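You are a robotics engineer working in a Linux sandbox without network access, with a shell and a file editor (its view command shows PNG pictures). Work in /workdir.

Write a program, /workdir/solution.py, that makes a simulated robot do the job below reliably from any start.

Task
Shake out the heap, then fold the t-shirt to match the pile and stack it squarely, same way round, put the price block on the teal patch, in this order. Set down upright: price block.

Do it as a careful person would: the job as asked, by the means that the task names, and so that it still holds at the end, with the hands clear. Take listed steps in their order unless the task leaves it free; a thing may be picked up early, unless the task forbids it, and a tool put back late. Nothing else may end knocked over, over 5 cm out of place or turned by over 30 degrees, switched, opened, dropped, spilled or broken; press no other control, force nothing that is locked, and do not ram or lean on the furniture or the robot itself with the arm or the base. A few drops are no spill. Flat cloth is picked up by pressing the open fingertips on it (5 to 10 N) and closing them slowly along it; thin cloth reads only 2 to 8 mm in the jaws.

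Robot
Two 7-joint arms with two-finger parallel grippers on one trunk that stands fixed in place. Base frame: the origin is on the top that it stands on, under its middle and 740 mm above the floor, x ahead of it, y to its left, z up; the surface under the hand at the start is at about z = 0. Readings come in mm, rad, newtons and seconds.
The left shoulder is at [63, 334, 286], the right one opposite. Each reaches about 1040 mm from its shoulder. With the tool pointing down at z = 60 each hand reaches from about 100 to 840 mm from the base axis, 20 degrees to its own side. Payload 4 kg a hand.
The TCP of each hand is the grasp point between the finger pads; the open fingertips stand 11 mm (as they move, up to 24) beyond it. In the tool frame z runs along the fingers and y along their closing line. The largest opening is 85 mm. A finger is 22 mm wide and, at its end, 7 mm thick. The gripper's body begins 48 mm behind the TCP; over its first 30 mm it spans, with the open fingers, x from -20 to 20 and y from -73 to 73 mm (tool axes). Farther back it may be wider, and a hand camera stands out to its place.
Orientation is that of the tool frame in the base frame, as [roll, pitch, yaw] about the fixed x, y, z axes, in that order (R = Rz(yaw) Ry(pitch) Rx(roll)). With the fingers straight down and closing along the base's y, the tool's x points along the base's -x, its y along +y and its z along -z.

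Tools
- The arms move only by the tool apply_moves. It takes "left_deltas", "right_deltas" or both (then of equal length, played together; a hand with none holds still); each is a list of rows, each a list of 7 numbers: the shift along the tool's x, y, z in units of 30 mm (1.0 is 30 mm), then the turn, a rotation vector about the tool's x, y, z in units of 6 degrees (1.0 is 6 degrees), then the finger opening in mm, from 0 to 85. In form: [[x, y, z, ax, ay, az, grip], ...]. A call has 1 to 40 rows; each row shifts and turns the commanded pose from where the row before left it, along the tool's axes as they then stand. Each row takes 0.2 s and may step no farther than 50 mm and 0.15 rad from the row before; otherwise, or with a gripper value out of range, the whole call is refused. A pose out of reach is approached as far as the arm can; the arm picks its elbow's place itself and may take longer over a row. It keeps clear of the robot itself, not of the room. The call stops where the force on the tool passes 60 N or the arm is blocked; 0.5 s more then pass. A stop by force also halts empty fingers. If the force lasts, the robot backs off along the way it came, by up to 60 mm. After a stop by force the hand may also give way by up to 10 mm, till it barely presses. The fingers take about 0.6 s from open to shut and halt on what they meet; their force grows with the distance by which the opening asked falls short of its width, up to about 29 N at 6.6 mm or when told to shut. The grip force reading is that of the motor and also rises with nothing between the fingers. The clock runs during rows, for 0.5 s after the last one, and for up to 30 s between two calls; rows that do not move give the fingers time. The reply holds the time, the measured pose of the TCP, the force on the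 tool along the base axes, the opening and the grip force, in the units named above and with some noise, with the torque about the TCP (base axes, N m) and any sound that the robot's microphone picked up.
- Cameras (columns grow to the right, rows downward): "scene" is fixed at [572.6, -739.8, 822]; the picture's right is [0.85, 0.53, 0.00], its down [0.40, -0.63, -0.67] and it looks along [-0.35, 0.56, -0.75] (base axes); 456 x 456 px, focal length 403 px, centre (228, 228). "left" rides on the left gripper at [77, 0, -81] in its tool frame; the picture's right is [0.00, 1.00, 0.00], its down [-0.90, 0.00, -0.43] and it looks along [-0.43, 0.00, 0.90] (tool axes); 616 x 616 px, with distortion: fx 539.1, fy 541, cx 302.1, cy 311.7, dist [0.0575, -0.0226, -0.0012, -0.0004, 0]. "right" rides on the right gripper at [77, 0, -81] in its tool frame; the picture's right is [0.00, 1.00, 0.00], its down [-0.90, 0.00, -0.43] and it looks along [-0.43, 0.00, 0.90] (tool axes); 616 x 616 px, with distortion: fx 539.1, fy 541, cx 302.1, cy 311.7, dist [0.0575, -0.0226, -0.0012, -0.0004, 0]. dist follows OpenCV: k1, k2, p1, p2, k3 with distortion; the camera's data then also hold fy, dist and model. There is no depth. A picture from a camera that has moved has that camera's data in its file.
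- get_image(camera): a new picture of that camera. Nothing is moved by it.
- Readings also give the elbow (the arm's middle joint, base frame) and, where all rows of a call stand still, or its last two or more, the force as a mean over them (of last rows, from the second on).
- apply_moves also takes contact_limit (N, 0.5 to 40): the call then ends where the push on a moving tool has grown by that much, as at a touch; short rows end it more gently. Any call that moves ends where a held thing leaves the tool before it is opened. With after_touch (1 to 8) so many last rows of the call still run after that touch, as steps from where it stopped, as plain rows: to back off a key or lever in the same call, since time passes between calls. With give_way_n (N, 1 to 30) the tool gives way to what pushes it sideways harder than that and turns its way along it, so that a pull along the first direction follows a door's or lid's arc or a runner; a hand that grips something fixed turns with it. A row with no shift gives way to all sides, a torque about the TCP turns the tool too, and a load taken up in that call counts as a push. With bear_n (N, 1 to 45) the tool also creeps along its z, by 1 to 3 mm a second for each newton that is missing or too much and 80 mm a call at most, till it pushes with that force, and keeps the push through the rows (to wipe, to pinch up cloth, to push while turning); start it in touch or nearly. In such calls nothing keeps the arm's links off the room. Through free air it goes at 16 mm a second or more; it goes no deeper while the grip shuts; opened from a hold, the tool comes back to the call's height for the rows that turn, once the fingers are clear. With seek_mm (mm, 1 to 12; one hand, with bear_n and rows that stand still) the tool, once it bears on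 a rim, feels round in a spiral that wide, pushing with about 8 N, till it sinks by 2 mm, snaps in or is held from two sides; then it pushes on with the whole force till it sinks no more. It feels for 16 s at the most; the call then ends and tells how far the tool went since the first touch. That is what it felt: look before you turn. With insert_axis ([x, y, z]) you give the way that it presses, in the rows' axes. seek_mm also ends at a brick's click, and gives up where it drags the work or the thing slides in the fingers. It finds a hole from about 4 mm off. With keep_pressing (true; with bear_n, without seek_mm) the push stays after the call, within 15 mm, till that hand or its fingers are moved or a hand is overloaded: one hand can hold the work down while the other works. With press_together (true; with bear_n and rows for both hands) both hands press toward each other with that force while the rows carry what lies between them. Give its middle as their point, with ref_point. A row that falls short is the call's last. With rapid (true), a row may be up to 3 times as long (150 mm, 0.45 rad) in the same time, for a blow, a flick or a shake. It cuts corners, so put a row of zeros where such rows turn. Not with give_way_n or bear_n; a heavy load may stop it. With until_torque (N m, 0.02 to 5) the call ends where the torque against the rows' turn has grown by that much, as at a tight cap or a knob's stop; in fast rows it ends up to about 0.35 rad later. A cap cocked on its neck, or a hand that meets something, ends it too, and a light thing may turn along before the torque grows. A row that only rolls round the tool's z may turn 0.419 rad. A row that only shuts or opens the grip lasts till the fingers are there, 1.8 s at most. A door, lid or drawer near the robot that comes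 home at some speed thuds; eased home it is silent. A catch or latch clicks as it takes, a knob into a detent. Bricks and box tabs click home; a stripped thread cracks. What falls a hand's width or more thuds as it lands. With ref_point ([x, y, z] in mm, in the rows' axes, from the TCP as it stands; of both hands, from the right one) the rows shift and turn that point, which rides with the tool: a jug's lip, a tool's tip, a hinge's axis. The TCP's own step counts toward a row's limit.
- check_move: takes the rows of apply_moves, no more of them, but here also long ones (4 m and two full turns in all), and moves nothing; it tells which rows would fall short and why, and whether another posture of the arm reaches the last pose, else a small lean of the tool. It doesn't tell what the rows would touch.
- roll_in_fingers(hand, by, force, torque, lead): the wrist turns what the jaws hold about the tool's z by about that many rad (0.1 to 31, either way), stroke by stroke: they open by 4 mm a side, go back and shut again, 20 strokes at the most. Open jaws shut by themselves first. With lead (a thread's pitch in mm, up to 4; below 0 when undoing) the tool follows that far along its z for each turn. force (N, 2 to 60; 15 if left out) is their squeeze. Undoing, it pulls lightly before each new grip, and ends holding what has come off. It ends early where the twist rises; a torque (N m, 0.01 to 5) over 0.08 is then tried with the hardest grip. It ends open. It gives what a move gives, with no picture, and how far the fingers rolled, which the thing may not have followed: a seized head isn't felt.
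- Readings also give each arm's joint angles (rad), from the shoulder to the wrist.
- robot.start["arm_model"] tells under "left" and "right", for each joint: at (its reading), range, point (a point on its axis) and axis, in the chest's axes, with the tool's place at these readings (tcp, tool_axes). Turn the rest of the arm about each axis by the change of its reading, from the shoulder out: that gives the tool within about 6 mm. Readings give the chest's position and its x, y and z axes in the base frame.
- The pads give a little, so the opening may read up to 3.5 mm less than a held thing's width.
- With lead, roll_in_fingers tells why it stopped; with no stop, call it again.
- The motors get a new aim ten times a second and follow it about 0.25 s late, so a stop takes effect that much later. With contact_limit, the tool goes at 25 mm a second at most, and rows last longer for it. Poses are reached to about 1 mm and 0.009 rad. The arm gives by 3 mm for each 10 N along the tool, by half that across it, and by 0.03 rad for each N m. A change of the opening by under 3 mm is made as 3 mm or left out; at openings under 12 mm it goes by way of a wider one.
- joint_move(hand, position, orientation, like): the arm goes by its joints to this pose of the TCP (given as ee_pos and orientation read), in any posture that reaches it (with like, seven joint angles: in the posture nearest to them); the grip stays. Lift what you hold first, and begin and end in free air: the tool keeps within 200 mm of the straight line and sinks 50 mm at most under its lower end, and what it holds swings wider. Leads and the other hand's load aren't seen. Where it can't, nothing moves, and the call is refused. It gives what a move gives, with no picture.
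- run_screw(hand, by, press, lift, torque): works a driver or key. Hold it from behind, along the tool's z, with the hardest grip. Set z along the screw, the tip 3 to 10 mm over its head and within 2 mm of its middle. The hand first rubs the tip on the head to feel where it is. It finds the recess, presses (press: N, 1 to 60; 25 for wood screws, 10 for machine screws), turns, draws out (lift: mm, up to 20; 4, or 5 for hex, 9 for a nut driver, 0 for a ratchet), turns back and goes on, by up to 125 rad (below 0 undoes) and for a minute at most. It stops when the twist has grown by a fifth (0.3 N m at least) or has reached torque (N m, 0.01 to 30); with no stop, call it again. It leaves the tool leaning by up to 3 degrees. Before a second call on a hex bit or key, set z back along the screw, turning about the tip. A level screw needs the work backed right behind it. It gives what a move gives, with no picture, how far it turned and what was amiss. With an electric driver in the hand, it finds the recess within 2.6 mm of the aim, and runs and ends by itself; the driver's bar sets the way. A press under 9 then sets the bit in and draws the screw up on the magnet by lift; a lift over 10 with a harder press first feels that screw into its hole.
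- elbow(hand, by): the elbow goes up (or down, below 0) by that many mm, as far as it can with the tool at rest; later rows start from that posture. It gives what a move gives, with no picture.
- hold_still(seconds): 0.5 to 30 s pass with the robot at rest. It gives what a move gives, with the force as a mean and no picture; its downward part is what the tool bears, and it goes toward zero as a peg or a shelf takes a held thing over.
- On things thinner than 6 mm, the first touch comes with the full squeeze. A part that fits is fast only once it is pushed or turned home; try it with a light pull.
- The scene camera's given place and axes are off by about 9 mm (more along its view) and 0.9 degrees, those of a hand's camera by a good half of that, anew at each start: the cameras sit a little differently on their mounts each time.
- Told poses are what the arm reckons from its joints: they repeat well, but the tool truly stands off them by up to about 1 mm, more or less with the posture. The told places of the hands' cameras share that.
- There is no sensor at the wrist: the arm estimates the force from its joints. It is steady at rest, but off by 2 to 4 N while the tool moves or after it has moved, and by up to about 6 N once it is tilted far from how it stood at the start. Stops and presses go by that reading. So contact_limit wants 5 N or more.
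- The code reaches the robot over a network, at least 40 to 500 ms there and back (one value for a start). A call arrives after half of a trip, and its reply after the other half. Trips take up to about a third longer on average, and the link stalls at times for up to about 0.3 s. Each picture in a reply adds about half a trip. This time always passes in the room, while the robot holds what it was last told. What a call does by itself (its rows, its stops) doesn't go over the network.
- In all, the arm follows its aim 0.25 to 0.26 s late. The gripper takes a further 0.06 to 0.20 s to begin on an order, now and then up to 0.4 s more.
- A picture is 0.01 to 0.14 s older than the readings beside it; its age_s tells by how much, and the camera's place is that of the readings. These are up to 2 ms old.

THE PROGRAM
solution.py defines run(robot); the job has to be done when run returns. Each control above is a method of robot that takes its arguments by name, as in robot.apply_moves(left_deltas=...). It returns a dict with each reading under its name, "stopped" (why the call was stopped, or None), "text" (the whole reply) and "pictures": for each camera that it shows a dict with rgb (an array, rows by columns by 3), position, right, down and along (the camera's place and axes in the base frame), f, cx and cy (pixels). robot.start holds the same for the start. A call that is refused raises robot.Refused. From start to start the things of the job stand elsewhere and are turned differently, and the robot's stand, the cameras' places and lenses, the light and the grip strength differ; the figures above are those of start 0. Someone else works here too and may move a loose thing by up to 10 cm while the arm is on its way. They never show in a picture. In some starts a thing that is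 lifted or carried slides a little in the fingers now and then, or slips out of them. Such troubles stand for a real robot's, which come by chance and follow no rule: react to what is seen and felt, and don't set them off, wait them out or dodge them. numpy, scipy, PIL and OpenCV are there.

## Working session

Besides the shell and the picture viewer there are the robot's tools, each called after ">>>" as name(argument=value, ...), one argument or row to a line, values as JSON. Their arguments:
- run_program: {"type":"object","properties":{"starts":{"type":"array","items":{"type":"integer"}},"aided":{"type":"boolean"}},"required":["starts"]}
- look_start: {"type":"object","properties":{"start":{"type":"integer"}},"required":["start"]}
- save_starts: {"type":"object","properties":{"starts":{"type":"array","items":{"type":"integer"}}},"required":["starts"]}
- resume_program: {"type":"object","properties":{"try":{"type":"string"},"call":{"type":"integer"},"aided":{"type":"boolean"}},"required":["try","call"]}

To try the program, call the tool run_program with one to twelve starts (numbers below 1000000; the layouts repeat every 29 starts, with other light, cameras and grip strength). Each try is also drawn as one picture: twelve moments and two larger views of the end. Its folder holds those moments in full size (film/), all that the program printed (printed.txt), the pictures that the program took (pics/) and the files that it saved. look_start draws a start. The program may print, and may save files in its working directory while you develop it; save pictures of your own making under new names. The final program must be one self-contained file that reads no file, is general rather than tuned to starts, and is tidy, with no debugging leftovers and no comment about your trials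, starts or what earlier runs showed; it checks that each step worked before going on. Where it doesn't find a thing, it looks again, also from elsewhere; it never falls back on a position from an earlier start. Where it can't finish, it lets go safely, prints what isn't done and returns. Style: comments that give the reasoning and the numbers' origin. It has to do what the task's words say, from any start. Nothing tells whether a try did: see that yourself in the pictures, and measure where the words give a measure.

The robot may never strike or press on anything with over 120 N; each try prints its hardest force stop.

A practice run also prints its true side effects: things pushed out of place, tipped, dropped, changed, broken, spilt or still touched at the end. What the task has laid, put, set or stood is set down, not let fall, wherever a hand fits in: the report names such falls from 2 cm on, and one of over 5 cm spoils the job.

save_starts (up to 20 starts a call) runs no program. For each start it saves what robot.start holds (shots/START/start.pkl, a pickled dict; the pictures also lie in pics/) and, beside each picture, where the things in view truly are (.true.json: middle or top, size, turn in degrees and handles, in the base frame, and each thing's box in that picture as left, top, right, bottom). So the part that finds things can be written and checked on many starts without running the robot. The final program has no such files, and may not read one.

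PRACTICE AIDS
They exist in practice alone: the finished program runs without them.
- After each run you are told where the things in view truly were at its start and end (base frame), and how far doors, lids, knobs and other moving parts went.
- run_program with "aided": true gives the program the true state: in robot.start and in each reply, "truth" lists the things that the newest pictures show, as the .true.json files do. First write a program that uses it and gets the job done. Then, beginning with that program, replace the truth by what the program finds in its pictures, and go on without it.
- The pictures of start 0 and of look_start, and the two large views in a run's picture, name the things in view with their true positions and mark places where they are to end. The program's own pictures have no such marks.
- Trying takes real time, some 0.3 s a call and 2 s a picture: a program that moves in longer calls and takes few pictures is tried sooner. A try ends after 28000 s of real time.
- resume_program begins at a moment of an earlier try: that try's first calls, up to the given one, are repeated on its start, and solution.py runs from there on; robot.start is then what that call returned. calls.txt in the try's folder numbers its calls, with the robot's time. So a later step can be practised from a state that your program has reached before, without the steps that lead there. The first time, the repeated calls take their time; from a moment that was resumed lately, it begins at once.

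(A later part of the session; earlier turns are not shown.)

```bash
cd /workdir; ls dev runs; wc -l dev/p*.py; cat dev/build.sh; cat dev/p0_head.py dev/p1_motion.py
```

```text
dev:
build.sh
e1.py
e2.py
e3.py
e4.py
e5.py
e6.py
fake.py
ids.py
kin.py
lib0.py
lib1.py
mont.py
off.py
p0_head.py
p1_motion.py
p2_vision.py
p2b_things.py
p3_job.py
p4_fold.py
p5_run.py
tail_log.py
vis0.py

runs:
003_start10
004_start0
005_start0
005_start2
005_start29
005_start4
006_start0
006_start11
006_start16
006_start17
006_start19
006_start2
006_start22
006_start3
006_start4
006_start5
006_start7
006_start8
007_start2
007_start3
008_start1
008_start10
008_start12
008_start14
008_start2
008_start21
008_start22
008_start24
008_start26
008_start27
009_start1
009_start10
009_start12
009_start21
009_start24
009_start39
   13 dev/p0_head.py
  292 dev/p1_motion.py
  183 dev/p2_vision.py
   97 dev/p2b_things.py
  313 dev/p3_job.py
   77 dev/p4_fold.py
   52 dev/p5_run.py
 1027 total
#!/bin/sh
cd /workdir/dev; cat p0_head.py p1_motion.py p2_vision.py p2b_things.py p3_job.py p4_fold.py p5_run.py "$@" > ../solution.py
"""Shake out a t-shirt, fold it like those on the pile, stack it, and set the price block."""
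import functools
import itertools

import cv2
import numpy as np
from scipy import ndimage, optimize
from scipy.spatial.transform import Rotation

# The t-shirt as it lies flat (mm). Lengths are mm and angles degrees throughout.
BODY_WIDTH, BODY_LENGTH = 320.0, 415.0


# ---------------------------------------------------------------------------
# Moving the hands
#
# A pose is [x, y, z, yaw, lean_x, lean_y]. At yaw 0 the fingers close along y
# and the hand's camera is on the robot's side. The lean is the horizontal
# direction toward which the fingers point, times their angle from straight down.
# ---------------------------------------------------------------------------

HANDS = ("left", "right")
OTHER = {"left": "right", "right": "left"}
SHOULDER = {"left": np.array([60.0, 330, 286]), "right": np.array([60.0, -330, 286])}
UPPER_ARM, FOREARM, WRIST_TO_TCP = 421.0, 314.0, 310.0  # from robot.start["arm_model"]
TIP = 24.0  # nearly shut fingertips stand this far beyond the TCP
CAMERA_PLACE = np.array([77.0, 0, -81])
CAMERA_LOOK = np.array([-0.267, 0, 0.964])  # 10 degrees above the picture's middle, clear of the fingers
LEANS = np.array([(a, b) for a in range(-81, 82, 3) for b in range(-81, 82, 3) if np.hypot(a, b) <= 81], float)
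# Balls that enclose wrist, gripper, cameras and lastly the fingers: x, y, z in the tool frame, and radius.
HAND_BALLS = np.array([(0, 0, -300, 48), (0, 0, -245, 48), (0, 0, -190, 48), (0, 0, -140, 46), (0, 0, -95, 43),
                       (0, 40, -55, 26), (0, -40, -55, 26), (78, 0, -88, 29), (55, 0, -165, 46),
                       (0, 16, -5, 20), (0, -16, -5, 20)], float)
# The post and the arms' feet: x, y, radius and height.
PILLARS = np.array([(0, 0, 35, 2000), (60, 330, 50, 360), (60, -330, 50, 360)], float)


class Trouble(Exception):
    """A step did not go as planned; things have to be looked at afresh."""


def unit(v):
    v = np.asarray(v, float)
    return v / max(np.linalg.norm(v), 1e-9)


def heading(degrees):
    return np.array([np.cos(np.radians(degrees)), np.sin(np.radians(degrees))])


def bearing(v):
    return float(np.degrees(np.arctan2(v[1], v[0])))


def left_of(v):
    return np.array([-v[1], v[0]])


def shifted(pose, x=0.0, y=0.0, z=0.0):
    return np.array(pose, float) + [x, y, z, 0, 0, 0]


def tool_axes(yaw, leans):
    """The tool's axes as columns, for one lean or for many."""
    leans, (c, s) = np.radians(leans), heading(yaw)
    tilt = Rotation.from_rotvec(np.stack([leans[..., 1], -leans[..., 0], 0 * leans[..., 0]], -1))
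    return tilt.as_matrix() @ np.array([[-c, -s, 0], [-s, c, 0], [0, 0, -1]])


def pointing(leans):
    """The fingers' direction, for one lean or for many."""
    leans = np.radians(leans)
    angle = np.linalg.norm(leans, axis=-1, keepdims=True)
    return np.concatenate([leans * np.sinc(angle / np.pi), -np.cos(angle)], -1)


def arm_angles(wrist):
    """How steeply upper arm and forearm rise (rad) with the elbow up, for a wrist seen from the shoulder."""
    span = np.linalg.norm(wrist, axis=-1)
    rise = np.arcsin(wrist[..., 2] / span)

    def corner(near, far):
        return np.arccos(np.clip((span ** 2 + near ** 2 - far ** 2) / (2 * span * near), -1, 1))

    return rise + corner(UPPER_ARM, FOREARM), rise - corner(FOREARM, UPPER_ARM)


def arm_balls(hand, pose):
    """Balls (x, y, z, radius) that enclose the whole arm."""
    shoulder, wrist = SHOULDER[hand], pose[:3] - WRIST_TO_TCP * pointing(pose[4:])
    upper, _ = arm_angles(wrist - shoulder)
    elbow = shoulder + UPPER_ARM * np.r_[unit((wrist - shoulder)[:2]) * np.cos(upper), np.sin(upper)]
    links = np.vstack([np.linspace(shoulder, elbow, 8), np.linspace(elbow, wrist, 6)])
    return np.vstack([np.c_[links, np.full(len(links), 56.0)],
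                      np.c_[pose[:3] + HAND_BALLS[:, :3] @ tool_axes(pose[3], pose[4:]).T, HAND_BALLS[:, 3]]])


def room_between(a, b):
    return (np.linalg.norm(a[:, None, :3] - b[:, :3], axis=-1) - a[:, None, 3] - b[:, 3]).min()


def gap(poses):
    return room_between(*(arm_balls(hand, poses[hand]) for hand in HANDS))


def best_together(choices):
    """Of each hand's (cost, pose) choices, the cheapest that leave room between the arms."""
    choices = {hand: sorted(found, key=lambda choice: choice[0])[:150] for hand, found in choices.items()}
    if len(choices) == 1:
        return {hand: found[0][1] for hand, found in choices.items()}
    left, right = choices["left"], choices["right"]
    balls = functools.cache(lambda hand, i: arm_balls(hand, choices[hand][i][1]))
    costs = np.add.outer([cost for cost, _ in left], [cost for cost, _ in right])
    for i, j in zip(*np.unravel_index(np.argsort(costs, axis=None), costs.shape)):
        if room_between(balls("left", i), balls("right", j)) > 25:
            return {"left": left[i][1], "right": right[j][1]}
    raise Trouble("the hands cannot come that close together")


class Arms:
    """Finds poses that the arms can take, turns way points into rows and plays them."""

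    def __init__(self, robot):
        self.robot = robot
        self.forward = np.array([1.0, 0])  # across the table, away from the wall behind it
        self.pose, self.grip, self.reading = {}, {}, robot.start
        for hand in HANDS:
            width = robot.start[hand + "_gripper_width"]
            self.grip[hand] = float(min(round(width), 85)) if width > 25 else 0.0
        self._take(robot.start)
        self.rows, self.end = [], dict(self.pose)

    def _take(self, reply):
        self.reading = reply
        for hand in HANDS:
            axes = Rotation.from_euler("xyz", reply[hand + "_orientation"]).as_matrix()
            lean = unit(axes[:2, 2]) * np.degrees(np.arccos(np.clip(-axes[2, 2], -1, 1)))
            yaw = -bearing((tool_axes(0, lean).T @ axes)[:2, 0])
            # The last joint stops where the camera faces the shoulder, so yaws run from -50 to 310.
            self.pose[hand] = np.array([*reply[hand + "_ee_pos"], (yaw + 50) % 360 - 50, *lean])

    def width(self, hand):
        return self.reading[hand + "_gripper_width"]

    # ----- poses

    def strain(self, hand, places, yaw, leans):
        """By how much (roughly mm) each pose lies outside the arm's easy range, elbow up."""
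        axes = tool_axes(yaw, leans)
        fingers = axes[..., 2]
        wrist = places - WRIST_TO_TCP * fingers - SHOULDER[hand]
        span, out = np.linalg.norm(wrist, axis=-1), np.linalg.norm(wrist[..., :2], axis=-1) + 1e-6
        upper, fore = arm_angles(wrist)
        along = (wrist * fingers)[..., :2].sum(-1) / out * np.cos(fore) + fingers[..., 2] * np.sin(fore)
        bend = np.degrees(np.arccos(np.clip(along, -1, 1)))
        roll = yaw - 180 - np.degrees(np.arctan2(wrist[..., 1], wrist[..., 0]))
        # The elbow's range allows a span of 243 to 735 mm; the wrist bends by 117 degrees and rolls by
        # 175. With the upper arm upright two shoulder joints line up, and the elbow drifts sideways.
        over = [span - 712, 258 - span, 4 * (bend - 110), 2 * (np.abs(roll) - 150), 2 * (np.degrees(upper) - 78)]
        # Walls may stand right behind the arms' feet and to the left of them.
        balls = places[..., None, :] + HAND_BALLS[:, :3] @ np.swapaxes(axes, -1, -2)
        radii = HAND_BALLS[:, 3]
        for outward, room in ((-self.forward, 35), (left_of(self.forward), 95)):
            over.append((balls[..., :2] @ outward + radii).max(-1) - (PILLARS[:, :2] @ outward).max() - room)
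        for x, y, radius, height in PILLARS:
            beside = np.hypot(balls[..., 0] - x, balls[..., 1] - y) - radius
            over.append(15 + (radii - np.maximum(beside, balls[..., 2] - height)).max(-1))
        over.append(4 + (radii - balls[..., 2])[..., :-2].max(-1))
        return np.maximum(over, 0).sum(0)

    def within_reach(self, hand, pose):
        """The pose with its lean changed as little as the arm needs."""
        pose = np.array(pose, float)
        if self.strain(hand, pose[:3], pose[3], pose[4:]) > 3:
            cost = 3 * self.strain(hand, pose[:3], pose[3], LEANS) + np.linalg.norm(LEANS - pose[4:], axis=1)
            pose[4:] = LEANS[np.argmin(cost)]
        return pose

    def view_pose(self, hand, target, distance, yaw, other):
        """A pose from which the hand's camera looks at the target as steeply as the arm allows,
        clear of the other hand's pose; from less far, if need be."""
        axes = tool_axes(yaw, LEANS)
        look, found = axes @ CAMERA_LOOK, []
        slant = np.degrees(np.arccos(np.clip(-look[:, 2], -1, 1)))
        for nearer in (0, 30, 60, 100):
            places = target - (distance - nearer) * look - axes @ CAMERA_PLACE
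            easy = (self.strain(hand, places, yaw, LEANS) < 3) & (places[:, 2] > 140) & (slant < 55)
            found += [(slant[i] + nearer / 6, np.array([*places[i], yaw, *LEANS[i]])) for i in np.flatnonzero(easy)]
        other = arm_balls(OTHER[hand], other)
        for _, pose in sorted(found, key=lambda choice: choice[0]):
            if room_between(arm_balls(hand, pose), other) > 60:
                return pose
        raise Trouble(f"the {hand} camera cannot get there")

    def tip_poses(self, hand, point, yaw, leans, count):
        """The few cheapest (cost, pose) that put the fingertips at the point."""
        places = point - TIP * pointing(leans)
        sizes = np.linalg.norm(leans, axis=1)
        places[:, 2] += 11 * np.sin(np.radians(sizes))  # a leaning finger, 22 mm wide, touches with a corner
        cost = (5 * self.strain(hand, places, yaw, leans) + sizes
                + 0.4 * np.linalg.norm(leans - self.end[hand][4:], axis=1))
        return [(cost[i], np.array([*places[i], yaw, *leans[i]])) for i in np.argsort(cost)[:count]]

    def pinch_poses(self, hand, point, closing, strictness):
        """Choices for closing along a line. The tool may lean only about that line, or one fingertip
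        would stay in the air; where that won't do, the line is turned."""
        found = []
        for yaw in range(60, 261, 8):
            off_line = abs((yaw - bearing(closing)) % 180 - 90)
            found += [(cost + strictness * off_line + 0.15 * abs(yaw - 135), pose) for cost, pose in
                      self.tip_poses(hand, point, yaw, np.arange(-48.0, 49, 4)[:, None] * heading(yaw), 10)]
        return found

    # ----- moves

    def to(self, goals, grip=None, step=48.0, turn=8.0):
        """Queue a straight move; a row takes 0.2 s and may go 50 mm and 8.6 degrees."""
        goals = {hand: self.within_reach(hand, pose) for hand, pose in goals.items()}
        grip = {} if grip is None else {hand: grip for hand in goals}

        def between(a, b):
            count = max([1] + [int(np.ceil(max(np.linalg.norm(b[h][:3] - a[h][:3]) / step,
                                               np.linalg.norm(b[h][3:] - a[h][3:]) / turn))) for h in b])
            return [{h: a[h] + (b[h] - a[h]) * i / count for h in b} for i in range(1, count + 1)]

        rows, last = [], dict(self.end)
        for station in between(last, goals) if goals else ():
            for poses in between(last, {h: self.within_reach(h, pose) for h, pose in station.items()}):
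                if gap({**last, **poses}) < min(5, gap(last) - 1):
                    self.forget()
                    raise Trouble("the arms would meet")
                last = {**last, **poses}
                rows.append((last, grip, set(goals)))
        self.rows, self.end = self.rows + rows, last
        return self

    def fingers(self, hands, *openings):
        """Queue one row for each opening, with the hands at rest."""
        for opening in openings:
            self.rows.append((self.end, {hand: opening for hand in hands}, set(hands)))
        return self

    def forget(self):
        self.rows, self.end = [], dict(self.pose)

    def play(self, guarded=False, **options):
        """Run what is queued. Unless guarded, a stop or a pose not reached is trouble."""
        rows, calls = self.rows, int(np.ceil(len(self.rows) / 40))
        try:
            for k in range(calls):
                part = rows[k * len(rows) // calls:(k + 1) * len(rows) // calls]
                hands = set().union(*(row[2] for row in part))
                stopped = self._call(part, hands, options)["stopped"]
                if stopped and (not guarded or "left the tool" in stopped):
                    raise Trouble(stopped)
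                if stopped:
                    break
                for hand in hands:
                    if not guarded and np.linalg.norm(self.pose[hand][:3] - part[-1][0][hand][:3]) > 20:
                        raise Trouble(f"the {hand} hand fell short")
        finally:
            self.forget()

    def _call(self, part, hands, options):
        deltas, most = {}, 3 if options.get("rapid") else 1
        for hand in hands:
            pose, deltas[hand] = self.pose[hand], []
            place, axes = pose[:3], tool_axes(pose[3], pose[4:])
            for poses, grip, _ in part:
                pose, self.grip[hand] = poses[hand], float(grip.get(hand, self.grip[hand]))
                # Capped at a row's limits, in case the hand stands a little off the plan.
                shift = axes.T @ (pose[:3] - place)
                shift *= min(1, 49.5 * most / max(np.linalg.norm(shift), 1e-9))
                turn = Rotation.from_matrix(axes.T @ tool_axes(pose[3], pose[4:])).as_rotvec()
                turn *= min(1, 0.148 * most / max(np.linalg.norm(turn), 1e-9))
                place, axes = place + axes @ shift, axes @ Rotation.from_rotvec(turn).as_matrix()
                deltas[hand].append([*(shift / 30).tolist(), *(np.degrees(turn) / 6).tolist(), self.grip[hand]])
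        self._take(self.robot.apply_moves(**{hand + "_deltas": d for hand, d in deltas.items()}, **options))
        return self.reading

    def swing(self, hand, pose):
        """Go by the joints, into the plain elbow-up posture that the rows are planned for."""
        pose, side = self.within_reach(hand, pose), 1 if hand == "right" else -1
        azimuth = bearing(pose[:3] - WRIST_TO_TCP * pointing(pose[4:]) - SHOULDER[hand])
        like = np.radians([side * azimuth, 25, 0, 75, 0, 75, side * (pose[3] - azimuth - 180)])
        angles = Rotation.from_matrix(tool_axes(pose[3], pose[4:])).as_euler("xyz")
        try:
            self._take(self.robot.joint_move(hand=hand, position=pose[:3].tolist(),
                                             orientation=angles.tolist(), like=like.tolist()))
        except self.robot.Refused as refusal:
            raise Trouble(f"the {hand} arm cannot swing: {refusal}") from None
        finally:
            self.forget()

    def raise_elbows(self):
        """Over many moves an elbow sinks sideways, toward a wall or the other arm."""
        for hand in HANDS:
            wrist = self.pose[hand][:3] - WRIST_TO_TCP * pointing(self.pose[hand][4:]) - SHOULDER[hand]
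            elbow = np.array(self.reading[hand + "_elbow"]) - SHOULDER[hand]
            sunk = UPPER_ARM * np.sin(arm_angles(wrist)[0]) - elbow[2]
            if abs(elbow[:2] @ left_of(unit(wrist[:2]))) > 45 and sunk > 10:
                self._take(self.robot.elbow(hand=hand, by=float(sunk)))
        self.forget()
```

```bash
cd /workdir; cat dev/p2_vision.py dev/p2b_things.py
```

```text
# ---------------------------------------------------------------------------
# Seeing
#
# Pictures are redrawn as maps of a level plane: rows run along x, columns along y.
# ---------------------------------------------------------------------------

CELL = 2.0
MAP_CORNER, MAP_SHAPE = np.array([-160.0, -1060.0]), (560, 860)
MAP_XY = MAP_CORNER + CELL * np.moveaxis(np.indices(MAP_SHAPE), 0, -1)


def project(picture, points):
    offset = np.asarray(points, float) - picture["position"]
    depth = np.maximum(offset @ picture["along"], 1e-3)
    x, y = offset @ picture["right"] / depth, offset @ picture["down"] / depth
    k1, k2, p1, p2, _ = picture.get("dist", (0, 0, 0, 0, 0))
    r2 = np.minimum(x * x + y * y, 1.2)  # the lens model only holds within the picture
    gain = 1 + k1 * r2 + k2 * r2 * r2
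    x, y = (x * gain + 2 * p1 * x * y + p2 * (r2 + 2 * x * x),
            y * gain + p1 * (r2 + 2 * y * y) + 2 * p2 * x * y)
    return np.stack([picture["cx"] + picture["f"] * x,
                     picture["cy"] + picture.get("fy", picture["f"]) * y], -1)


def disc(radius):
    size = 2 * int(round(radius / CELL)) + 1
    return cv2.getStructuringElement(cv2.MORPH_ELLIPSE, (size, size))


def morph(mask, operation, radius):
    return cv2.morphologyEx(mask.astype(np.uint8), operation, disc(radius)) > 0


def grown(mask, radius):
    return cv2.distanceTransform((~mask).astype(np.uint8), cv2.DIST_L2, 5) * CELL <= radius


def blobs(mask, least_area):
    """The connected parts of at least that many square mm, the largest first."""
    count, labels, stats, _ = cv2.connectedComponentsWithStats(mask.astype(np.uint8))
    order = 1 + np.argsort(-stats[1:count, cv2.CC_STAT_AREA])
    return [labels == i for i in order if stats[i, cv2.CC_STAT_AREA] * CELL ** 2 >= least_area]


def area(mask):
    return np.count_nonzero(mask) * CELL ** 2


def middle(mask):
    return MAP_XY[mask].mean(0)


def outline(mask):
    contours, _ = cv2.findContours(mask.astype(np.uint8), cv2.RETR_EXTERNAL, cv2.CHAIN_APPROX_NONE)
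    return MAP_CORNER + CELL * max(contours, key=len)[:, 0, ::-1]


def polygon(corners):
    mask = np.zeros(MAP_SHAPE, np.uint8)
    cv2.fillPoly(mask, [np.round((np.asarray(corners) - MAP_CORNER) / CELL)[:, ::-1].astype(np.int32)], 1)
    return mask > 0


def value_at(layer, points):
    index = np.round((np.asarray(points) - MAP_CORNER) / CELL).astype(int)
    return layer[np.clip(index[..., 0], 0, MAP_SHAPE[0] - 1), np.clip(index[..., 1], 0, MAP_SHAPE[1] - 1)]


class View:
    """One picture as a map at a height, with its colours told apart.

    Colours are the logarithms of red/green and green/blue, less those of the grey table in the
    same camera, which takes out light and colour cast. In these terms the shirts are
    (0.15, 0.65), the floor (0.2, 0.22), the board (0.31, 0.25), the price block (0.27, 0.4),
    kraft card (0.2, 0.42) and teal (-0.64, 0)."""

    def __init__(self, picture, grey=None, height=4.0):
        self.picture, self.height = picture, height
        pixels = project(picture, np.dstack([MAP_XY, np.full(MAP_SHAPE, height)])).astype(np.float32)
        rgb = picture["rgb"].astype(np.float32)
        clear = np.ones(rgb.shape[:2], np.uint8)
        if "dist" in picture:  # the hand's own fingers are the dark parts low in the picture
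            dark = rgb.max(2) < 0.55 * np.percentile(rgb[..., 1], 70)
            dark[:int(0.57 * len(dark))] = False
            dark = cv2.morphologyEx(dark.astype(np.uint8), cv2.MORPH_OPEN, np.ones((7, 7), np.uint8))
            _, labels = cv2.connectedComponents(dark)
            for label in set(labels[-1]) - {0}:
                hull = cv2.convexHull(cv2.findNonZero((labels == label).astype(np.uint8)))
                cv2.fillPoly(clear, [hull], 0)
            clear = cv2.erode(clear, np.ones((9, 9), np.uint8))
        self.seen = cv2.remap(clear, pixels[..., 0], pixels[..., 1], cv2.INTER_NEAREST) > 0
        self.rgb = cv2.remap(cv2.GaussianBlur(rgb, (0, 0), 0.7), pixels[..., 0], pixels[..., 1], cv2.INTER_LINEAR)
        logs = np.log(self.rgb + 4)
        colour = logs[..., :2] - logs[..., 1:]
        self.light = logs[..., 1]
        self.grey = self._table_colour(colour) if grey is None else grey
        red, yellow = np.moveaxis(colour - self.grey, -1, 0)
        self.table = self.seen & (np.hypot(red, yellow) < 0.11) & (self.rgb[..., 1] > 55)
        self.yellow = self.seen & (yellow > 0.3) & (yellow - 1.5 * red > 0.23) & (red > -0.2)
        self.teal = self.seen & (red < -0.3) & (self.rgb[..., 1] > 45)
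        self.orange = self.seen & ~self.yellow & (red > 0.13) & (yellow > 0.28)

    def _table_colour(self, colour):
        """The commonest pale colour within reach in front of the robot."""
        near = self.seen & (MAP_XY[..., 0] > 110) & (MAP_XY[..., 0] < 520) & (np.abs(MAP_XY[..., 1] + 100) < 600)
        pale = colour[near & (np.abs(colour - 0.1) < 0.25).all(-1) & (self.rgb[..., 1] > 70)]
        if len(pale) < 500:
            raise Trouble("the table is not in the picture")
        grey = np.median(pale, 0)
        for radius in (0.2, 0.1, 0.06):
            close = np.linalg.norm(pale - grey, axis=1) < radius
            grey = np.median(pale[close], 0) if close.any() else grey
        return grey

    def whole(self, shape):
        """Whether no part of the shape is cut off by the picture's edge or a finger."""
        return area(grown(shape, 5) & ~self.seen) < 40

    def covered_by(self, corners, top):
        """The part of the map that a thing with this ground plan and height hides."""
        camera = self.picture["position"]
        raised = camera[:2] + (corners - camera[:2]) * (camera[2] - self.height) / (camera[2] - top)
        return polygon(cv2.convexHull(np.vstack([corners, raised]).astype(np.float32))[:, 0])

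    def garments(self, leave_out=False):
        """Yellow things the size of a shirt, with their prints filled in."""
        cloth = morph(self.yellow & np.logical_not(leave_out), cv2.MORPH_OPEN, 2)
        printed = self.teal & grown(cloth, 25)
        found = []
        for part in blobs(morph(cloth, cv2.MORPH_CLOSE, 2), 4000):
            hull = polygon(cv2.convexHull(outline(part).astype(np.float32))[:, 0])
            part = morph(part | (printed & hull), cv2.MORPH_CLOSE, 4)
            found.append(ndimage.binary_fill_holes(part))
        return found


def find_hem(shape, light):
    """The two hem corners if the hem lies out in the open: a straight edge of the body's width,
    with straight sides square to it. Its stitching tells it from a fold."""
    points = outline(shape)
    corners = cv2.approxPolyDP(points.astype(np.float32), 9, True)[:, 0]
    inside = cv2.distanceTransform(shape.astype(np.uint8), cv2.DIST_L2, 5) * CELL
    outside = cv2.distanceTransform((~shape).astype(np.uint8), cv2.DIST_L2, 5) * CELL
    off_edge = np.maximum(inside, outside) - CELL
    best = None
    for a, b in itertools.permutations(corners, 2):
        length, along = np.linalg.norm(b - a), unit(b - a)
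        inward = left_of(along)
        if not 0.84 * BODY_WIDTH < length < 1.06 * BODY_WIDTH or (middle(shape) - a) @ inward < 70:
            continue
        hem = a + np.linspace(0.03, 0.97, 40)[:, None] * (b - a)
        misfit = [value_at(off_edge, hem).max()]
        for corner in (a, b):
            misfit.append(min(value_at(off_edge, corner + np.linspace(10, 110, 12)[:, None]
                                       * heading(bearing(inward) + skew)).max() for skew in range(-15, 16, 5)))
        if misfit[0] > 16 or max(misfit[1:]) > 12:
            continue
        cost = sum(misfit) + 0.1 * abs(length - BODY_WIDTH) - 250 * stitching(inside, light, hem, inward)
        if best is None or cost < best[0]:
            best = cost, a, b
    return None if best is None else (best[1].astype(float), best[2].astype(float))


def stitching(inside, light, edge, inward):
    """How much darker than its surroundings the darkest line 10 to 24 mm within an edge is."""
    patch = edge[4:-4, None] + np.arange(-12.0, 50, CELL)[None, :, None] * inward
    patch = np.repeat(patch, 5, 0) + np.tile(np.arange(-2, 3)[:, None, None] * CELL * left_of(inward), (len(patch), 1, 1))
    depth, shade = value_at(inside, patch), value_at(light, patch)
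    profile = np.array([np.median(shade[np.abs(depth - d) <= 1]) if (np.abs(depth - d) <= 1).any() else np.nan
                        for d in range(6, 32, 2)])
    return float(np.nan_to_num(np.nanmedian(profile) - np.nanmin(profile[2:10])))


def tip_of(shape, direction_score, inset=16.0):
    """Where to pinch the end of the cloth that scores highest, and the line across it."""
    points = outline(shape)
    end = points[np.argmax(direction_score(points))]
    distance = np.linalg.norm(MAP_XY - end, axis=-1)
    outward = unit(end - middle(shape & (distance < 60)))
    near = shape & (distance < 1.7 * inset)
    return middle(near), left_of(outward)


def rectangle(shape):
    """Middle, direction of the long side, length and width."""
    centre, (a, b), angle = cv2.minAreaRect(outline(shape).astype(np.float32))
    return np.array(centre), heading(angle if a >= b else angle + 90), max(a, b), min(a, b)


def box(centre, along, length, width):
    return np.array([centre + i * length / 2 * along + j * width / 2 * left_of(along)
                     for i, j in ((1, 1), (-1, 1), (-1, -1), (1, -1))])


def find_pile(view):
    """Middle, direction from the collar to the fold, length and width of the top shirt."""
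    for shape in view.garments():
        centre, along, length, width = rectangle(shape)
        printed = shape & view.teal
        if (view.whole(shape) and 190 < length < 265 and 150 < width < 215
                and area(shape) > 0.87 * length * width and area(printed) > 1000):
            # The chest print lies in the half away from the collar.
            return centre, along * np.sign((middle(printed) - centre) @ along), length, width
    return None


def find_patch(view):
    """Middle and long direction of the one teal thing that is a plain rectangle."""
    for shape in blobs(morph(view.teal, cv2.MORPH_OPEN, 2), 2500):
        _, along, length, width = rectangle(shape)
        if view.whole(shape) and 65 < length < 95 and 40 < width < 62 and area(shape) > 0.88 * length * width:
            return middle(shape), along
    return None


def find_block(view):
    """Middle and long direction of the block's top, 50 x 26 mm; from aside a flank shows too."""
    for shape in blobs(morph(view.orange, cv2.MORPH_OPEN, 4), 800):
        centre, along, length, width = rectangle(shape)
        around = grown(shape, 10) & ~shape
        if (view.whole(shape) and 42 < length < 72 and 19 < width < 46
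                and area(shape) > 0.75 * length * width and area(around & view.yellow) < 0.5 * area(around)):
            return centre, along
    return None


def remounted(picture, error):
    """The picture with its camera shifted and turned, in its own axes, by the mount's error."""
    axes = np.column_stack([picture[name] for name in ("right", "down", "along")])
    right, down, along = (axes @ Rotation.from_rotvec(np.radians(error[3:])).as_matrix()).T
    return {**picture, "position": picture["position"] + axes @ error[:3],
            "right": right, "down": down, "along": along}


def mount_error(sightings, height):
    """The error that makes all sightings of one point agree, given (picture, apparent place)."""
    def misfit(error):
        places = []
        for picture, place in sightings:
            true, ray = remounted(picture, error), np.array([*place, height]) - picture["position"]
            ray = sum(true[name] * (ray @ picture[name]) for name in ("right", "down", "along"))
            places.append((true["position"] + ray * (height - true["position"][2]) / ray[2])[:2])
        # A sighting is good to about 1 mm; mounts are off by about 6 mm and half a degree.
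        return np.r_[(places - np.mean(places, 0)).ravel(), error[:3] / 6, error[3:] / 0.5]

    return optimize.least_squares(misfit, np.zeros(6), loss="soft_l1", f_scale=2).x


def corner_grip(shape, corner):
    return tip_of(shape, lambda points: -np.linalg.norm(points - corner, axis=1))


class Body:
    """The spread shirt's own axes: up from the middle of the hem, and across to the left."""

    def __init__(self, shape, a, b):
        self.shape = shape
        self.origin, self.up = (a + b) / 2, unit(left_of(b - a))
        for _ in range(2):  # the hem's corners may be curled, so go by the straight sides
            up, across = self.own(outline(shape)).T
            side = (up > 50) & (up < 220) & (np.abs(across) > 100)
            terms = np.c_[up, across > 0, across < 0][side]
            slope, left, right = np.linalg.lstsq(terms, across[side], rcond=None)[0]
            start = np.median(up[(up < 50) & (np.abs(across) < 110)])
            self.origin, self.width = self.place(start, (left + right) / 2), left - right
            self.up = unit(self.up + slope * left_of(self.up))
        up, across = self.own(outline(shape)).T
        self.length = up[np.abs(across) < 100].max()

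    def own(self, points):
        return (points - self.origin) @ np.array([self.up, left_of(self.up)]).T

    def place(self, up, across):
        return self.origin + up * self.up + across * left_of(self.up)

    def lies_open(self):
        return (self.up[0] > 0.95 and self.width > 0.92 * BODY_WIDTH and self.length > 0.92 * BODY_LENGTH
                and area(self.shape) > 0.9 * BODY_WIDTH * BODY_LENGTH)
```

```bash
cd /workdir; cat dev/p3_job.py
```

```text
# ---------------------------------------------------------------------------
# The job
# ---------------------------------------------------------------------------

PILE_TOP, BOARD_TOP, BLOCK_TOP = 46.0, 6.0, 34.0
PINCH_OPENING, PINCH_FORCE = 36.0, 7.0
CLEAR = 125.0  # a TCP this high keeps the fingertips above the heap, the pile and the block
# Where the left camera looks for a thing that is not where it was first sought.
LOOKOUTS = [(350, 80), (450, -50), (450, 230), (250, 250), (250, -50), (250, 420)]
# The same for the loose shirt, as steps ahead of the pile and to its left.
SHIRT_LOOKOUTS = [(-50, -620), (50, -380), (150, -650), (-200, -620), (-150, -300), (100, -150)]


class Job:
    def __init__(self, robot):
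        self.robot, self.arms = robot, Arms(robot)
        self.grey, self.mount = {}, {hand: np.zeros(6) for hand in HANDS}
        self.pile = self.spot = self.edge = self.shirt_at = None

    # ----- looking

    def rest(self, hand):
        """Where a hand waits: the left one ahead of its shoulder, the right one beyond the work."""
        forward = self.arms.forward
        if hand == "left":
            return np.array([*(SHOULDER[hand][:2] + 370 * forward), 330, 150 + bearing(forward), 0, 0])
        place = SHOULDER[hand][:2] + 370 * forward if self.spot is None else self.spot + [230, -330]
        return np.array([*place, 330, 150, 0, 0])

    def travel(self, goals):
        """Move empty hands through free air: together if they can, else one after the other."""
        arms = self.arms
        arms.to({h: shifted(arms.end[h], z=CLEAR - arms.end[h][2]) for h in goals if arms.end[h][2] < CLEAR - 10})
        try:
            arms.to(goals, 85).play()
        except Trouble:
            for hand, pose in goals.items():
                try:
                    arms.to({hand: pose}, 85).play()
                except Trouble:
                    arms.swing(hand, pose)
        arms.raise_elbows()

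    def look(self, hand, target, distance=620.0, height=4.0, yaw=None):
        """Look down at the target, with the other hand out of the way."""
        yaw = {"left": 130.0, "right": 165.0}[hand] if yaw is None else yaw
        aside = self.arms.within_reach(OTHER[hand], self.rest(OTHER[hand]))
        self.travel({OTHER[hand]: aside,
                     hand: self.arms.view_pose(hand, np.array([*target, height]), distance, yaw, aside)})
        return self.snap(hand, height)

    def snap(self, hand, height):
        picture = self.robot.get_image(camera=hand)["pictures"][hand]
        view = View(remounted(picture, self.mount[hand]), self.grey.get(hand), height)
        self.grey.setdefault(hand, view.grey)
        return view

    def seek(self, finder, what, height, first, distance):
        for target in [first] + LOOKOUTS:
            try:
                found = finder(self.look("left", target, distance, height))
            except Trouble:
                continue
            if found is not None:
                return found
        raise Trouble(f"the {what} is not to be seen")

    def loose_cloth(self, view):
        centre, along, length, width = self.pile
        return view.garments(view.covered_by(box(centre, along, length + 26, width + 26), PILE_TOP + 4))

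    def find_shirt(self, distance=660.0):
        """The loose shirt's shape, from a picture that shows all of it if there is such a one."""
        centre, along = self.pile[:2]
        targets = [self.shirt_at] + [centre + a * along + b * left_of(along) for a, b in SHIRT_LOOKOUTS]
        best, closer_looks = None, 0
        while targets:
            target = targets.pop(0)
            try:
                view = self.look("right", target, distance)
            except Trouble:
                continue
            shapes = self.loose_cloth(view)
            if shapes:
                best, cells = (shapes[0], view), MAP_XY[shapes[0]]
                self.shirt_at = (cells.min(0) + cells.max(0)) / 2
                off_aim = np.linalg.norm(self.shirt_at - target)
                if off_aim < (130 if view.whole(shapes[0]) else 25) or closer_looks == 2:
                    break
                targets, closer_looks = [self.shirt_at], closer_looks + 1
        if best is None:
            raise Trouble("the shirt is not to be seen")
        return best

    # ----- getting to know the table

    def survey(self):
        """The arms start in all sorts of postures, and the pile tells how the table stands."""
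        arms = self.arms
        arms.swing("left", arms.view_pose("left", np.array([*LOOKOUTS[0], 0]), 620, 130, arms.pose["right"]))
        pile = find_pile(self.snap("left", PILE_TOP))
        if pile is not None:
            arms.forward = pile[1]
        arms.swing("right", self.rest("right"))
        patch, _ = self.seek(find_patch, "teal patch", BOARD_TOP, LOOKOUTS[0] if pile is None else pile[0], 620)
        self.calibrate("left", patch)
        self.pile = self.seek(find_pile, "pile", PILE_TOP, patch - 130 * arms.forward, 480)
        arms.forward = self.pile[1]
        self.calibrate("right", patch)
        self.choose_spot()

    def calibrate(self, hand, patch):
        """Sight the patch from near and far, from two sides and in several parts of the picture."""
        sightings = []
        for yaw, distance, aside in ((110, 560, 150), (110, 560, -150), (110, 300, 0),
                                     (230, 300, 0), (230, 560, -150), (230, 560, 150)):
            try:
                view = self.look(hand, patch + aside * heading(yaw + 90), distance, BOARD_TOP, yaw)
            except Trouble:
                continue
            found = find_patch(view)
            if found:
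                sightings.append((view.picture, found[0]))
        if len(sightings) >= 3:
            self.mount[hand] = mount_error(sightings, BOARD_TOP)

    def choose_spot(self):
        """Find where the spread shirt fits, its hem toward the robot and near to both arms."""
        free, seen = np.zeros(MAP_SHAPE, bool), np.zeros(MAP_SHAPE, bool)
        centre, along, length, width = self.pile
        for step in (250, 560):
            self.shirt_at = centre + 50 * along - step * left_of(along)
            view = self.look("right", self.shirt_at, 660)
            free, seen = free | view.table, seen | view.seen
            for shape in self.loose_cloth(view)[:1]:
                free, self.shirt_at = free | grown(shape, 8), middle(shape)
        free = morph(free, cv2.MORPH_CLOSE, 6)
        # Lying on the board or the pile is worse than overhanging the table's edge.
        near_pile = grown(polygon(box(centre, along, length, width)), 125)
        total = cv2.integral(np.where(free, 0, np.where(seen, 1, 0.2)) * np.where(near_pile, 4, 1)) * CELL ** 2
        best = None
        for x, y in itertools.product(range(136, 400, 4), range(-560, -40, 4)):
            corners = np.array([[x - 10, y - 270], [x + BODY_LENGTH + 10, y + 270]])
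            (i0, j0), (i1, j1) = ((corners - MAP_CORNER) / CELL).astype(int)
            cost = (total[i1, j1] - total[i0, j1] - total[i1, j0] + total[i0, j0]) / 100 + 0.4 * (abs(x - 230) - y)
            if best is None or cost < best[0]:
                best = cost, np.array([x, y], float)
        self.spot = best[1]
        ahead, lanes = self.spot[0] + np.arange(200.0, 500, CELL), self.spot[1] + np.arange(-150.0, 151, 30)
        self.edge = ahead[0] + CELL * np.median(value_at(free, np.stack(np.meshgrid(ahead, lanes), -1)).sum(1))

    # ----- handling cloth

    def pinch(self, grips, strictness=0.25, height=0.0):
        """Press the open fingertips on the cloth and close them slowly along it.
        A grip is a point and the line along which to close, which matters little at a tip."""
        arms = self.arms
        poses = best_together({hand: arms.pinch_poses(hand, np.array([*point, height]), closing, strictness)
                               for hand, (point, closing) in grips.items()})
        aside = {hand: self.rest(hand) for hand in HANDS if hand not in grips}
        above = {hand: shifted(pose, z=CLEAR - TIP) for hand, pose in poses.items()}
        self.travel({**aside, **dict(sorted(above.items(), reverse=True))})
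        arms.to(above, PINCH_OPENING).to({h: shifted(pose, z=4) for h, pose in poses.items()}, step=30).play()
        arms.fingers(poses, *(PINCH_OPENING * np.array([1, 2 / 3, 1 / 3, 0, 0])))
        arms.play(guarded=True, bear_n=PINCH_FORCE)
        self.check_hold(poses)

    def check_hold(self, hands):
        for hand in hands:
            if self.arms.width(hand) < 0.8:
                raise Trouble(f"the {hand} hand holds no cloth")

    def held_at(self, hand):
        pose = self.arms.end[hand]
        return pose[:3] + TIP * pointing(pose[4:])

    def carry(self, points, z, step=48.0):
        """Queue a move that brings each hand's fingertips to its point, at this height.
        Two hands turn with the line between them."""
        arms, both = self.arms, len(points) == 2
        start = {hand: self.held_at(hand) for hand in points}
        way = {hand: np.array([*point, z]) - start[hand] for hand, point in points.items()}
        legs = int(max(np.linalg.norm(leg) for leg in way.values()) // (3 * step)) + 1
        for leg in range(1, legs + 1):
            tips, turn = {hand: start[hand] + way[hand] * leg / legs for hand in points}, 0.0
            if both:
                turn = bearing(tips["left"] - tips["right"]) - bearing(self.held_at("left") - self.held_at("right"))
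            yaws = {hand: np.clip(arms.end[hand][3] + (turn + 180) % 360 - 180, 60, 260) for hand in points}
            leans = LEANS[(LEANS % 6 == 0).all(1)] if both else LEANS
            arms.to(best_together({h: arms.tip_poses(h, tips[h], yaws[h], leans, 150) for h in points}), step=step)

    def release(self, hands, pressed=False):
        arms = self.arms
        if pressed:
            arms.play()
            arms.fingers(hands, 0, 15, PINCH_OPENING, PINCH_OPENING).play(guarded=True, bear_n=5)
        else:
            arms.fingers(hands, 15, PINCH_OPENING, PINCH_OPENING)
        arms.to({hand: shifted(arms.end[hand], z=CLEAR - TIP) for hand in hands}, step=30).play()

    def shake(self, hands):
        arms = self.arms
        rest = {hand: arms.end[hand] for hand in hands}
        for swing in (45, -45, 45, -45, 45, -45, 0):
            arms.to({hand: shifted(pose, x=swing) for hand, pose in rest.items()}, step=140, turn=20)
        arms.play(rapid=True)
        self.check_hold(hands)

    def let_go(self):
        """Lay whatever is still held on the bare table, open the hands and lift them."""
        arms = self.arms
        arms.forget()
        holding = [hand for hand in HANDS if arms.grip[hand] == 0 and arms.width(hand) >= 0.8]
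        for hand in set(HANDS) - set(holding):
            if arms.pose[hand][2] < CLEAR or arms.grip[hand] == 0:
                self.release([hand])
        if holding and max(self.held_at(hand)[2] for hand in holding) > 30:
            self.travel({hand: self.rest(hand) for hand in HANDS if hand not in holding})
            places = np.array([self.held_at(hand) for hand in holding])
            lanes = places[:, 1] - places[:, 1].mean() + self.spot[1] + 100 * (holding == ["left"])
            z = max(places[:, 2].max(), 330)
            self.carry({hand: place[:2] for hand, place in zip(holding, places)}, z)
            for ahead, z in ((290, z), (60, 8)):
                self.carry({hand: np.array([self.spot[0] + ahead, y]) for hand, y in zip(holding, lanes)}, z)
            self.shirt_at = self.spot + [200, 0]
        if holding:
            self.release(holding)

    # ----- shaking out

    def shake_out(self):
        """Bring the shirt to lie open, face down, with its hem toward the robot.

        Hung from one tip, the shirt's lowest point is another tip. Held by two tips and drawn over
        the table, it shows a third. Once both hem corners show, it is spread out by these."""
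        held = None
        for _ in range(10):
            shape, view = self.find_shirt()
            hem = find_hem(shape, view.light)
            if hem is not None:
                body = Body(shape, *hem)
                face_up = area(shape & view.teal) > 600
                if body.lies_open() and not face_up:
                    return body
                grips = [corner_grip(shape, corner) for corner in sorted(hem, key=lambda c: -c[1])]
                if face_up and body.up[0] > 0.5:
                    held = self.hang_from(grips[1])
                else:
                    held = self.spread(*grips)
            elif held is None:
                held = self.hang_from(self.heap_tip(self.find_shirt(480)[0]))
            else:
                held = self.spread(*self.next_tips(shape, held))
        raise Trouble("the shirt would not lie open")

    def heap_tip(self, shape):
        """The tip that stands out most, on the side toward the pile."""
        centre = middle(shape)
        core = morph(shape, cv2.MORPH_OPEN, 45)
        off_core = cv2.distanceTransform((~core).astype(np.uint8), cv2.DIST_L2, 5) * CELL
        toward = unit(self.pile[0] - centre)
        return tip_of(shape, lambda p: np.minimum(value_at(off_core, p), 200) + 0.3 * (p - centre) @ toward)

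    @staticmethod
    def next_tips(shape, held):
        """The grips for the left and the right hand, given the one or two points last held."""
        left = tip_of(shape, lambda p: p[:, 1] - 0.5 * np.abs(p[:, 0] - held[0][0]))
        if len(held) == 1:
            return left, tip_of(shape, lambda p: np.linalg.norm(p - held[0], axis=1))
        right = tip_of(shape, lambda p: -p[:, 1] - 0.5 * np.abs(p[:, 0] - held[1][0]))
        far = tip_of(shape, lambda p: p[:, 0])
        return (left, far) if far[0][1] < (held[0][1] + held[1][1]) / 2 - 30 else (far, right)

    def hang_from(self, grip):
        """Shake the shirt by one tip and lay it out to the left, that tip first."""
        self.pinch({"right": grip})
        end = self.spot + [190, 220]
        start = end - [0, 560]
        self.carry({"right": 0.7 * grip[0] + 0.3 * start}, 180)
        self.carry({"right": start}, 520)
        self.arms.play()
        self.shake(["right"])
        for back, z in ((330, 240), (120, 60), (0, 5)):
            self.carry({"right": end - [0, back]}, z)
        self.release(["right"])
        self.shirt_at = self.spot + [190, 0]
        return [end]

    def spread(self, left, right, over_edge=True, pressed=False):
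        """Shake the shirt between both hands and draw it onto the table toward the robot."""
        self.pinch({"left": left, "right": right})
        centre, half = (left[0] + right[0]) / 2, (left[0] - right[0]) / 2
        half *= 1 - 6 / np.linalg.norm(half)  # the pinches have taken up some cloth
        self.carry({"left": centre + half, "right": centre - half}, 100)

        def line(x):
            return {hand: np.array([x, self.spot[1] + side * np.linalg.norm(half)]) for hand, side in zip(HANDS, (1, -1))}

        x = self.spot[0] + 12
        far = min(self.edge, x + 470)
        self.carry(line(far - 120), 440)
        self.arms.play()
        self.shake(HANDS)
        if over_edge and far == self.edge:
            way = (far + 60, 430), (far + 60, 110), (far - 60, 40), (x + 50, 25), (x, 4)
        else:
            way = (far - 10, 430), (far - 230, 150), (x + 60, 35), (x, 4)
        for ahead, z in way:
            self.carry(line(ahead), z)
        self.release(HANDS, pressed)
        self.shirt_at = self.spot + [210, 0]
        return list(line(x).values())
```

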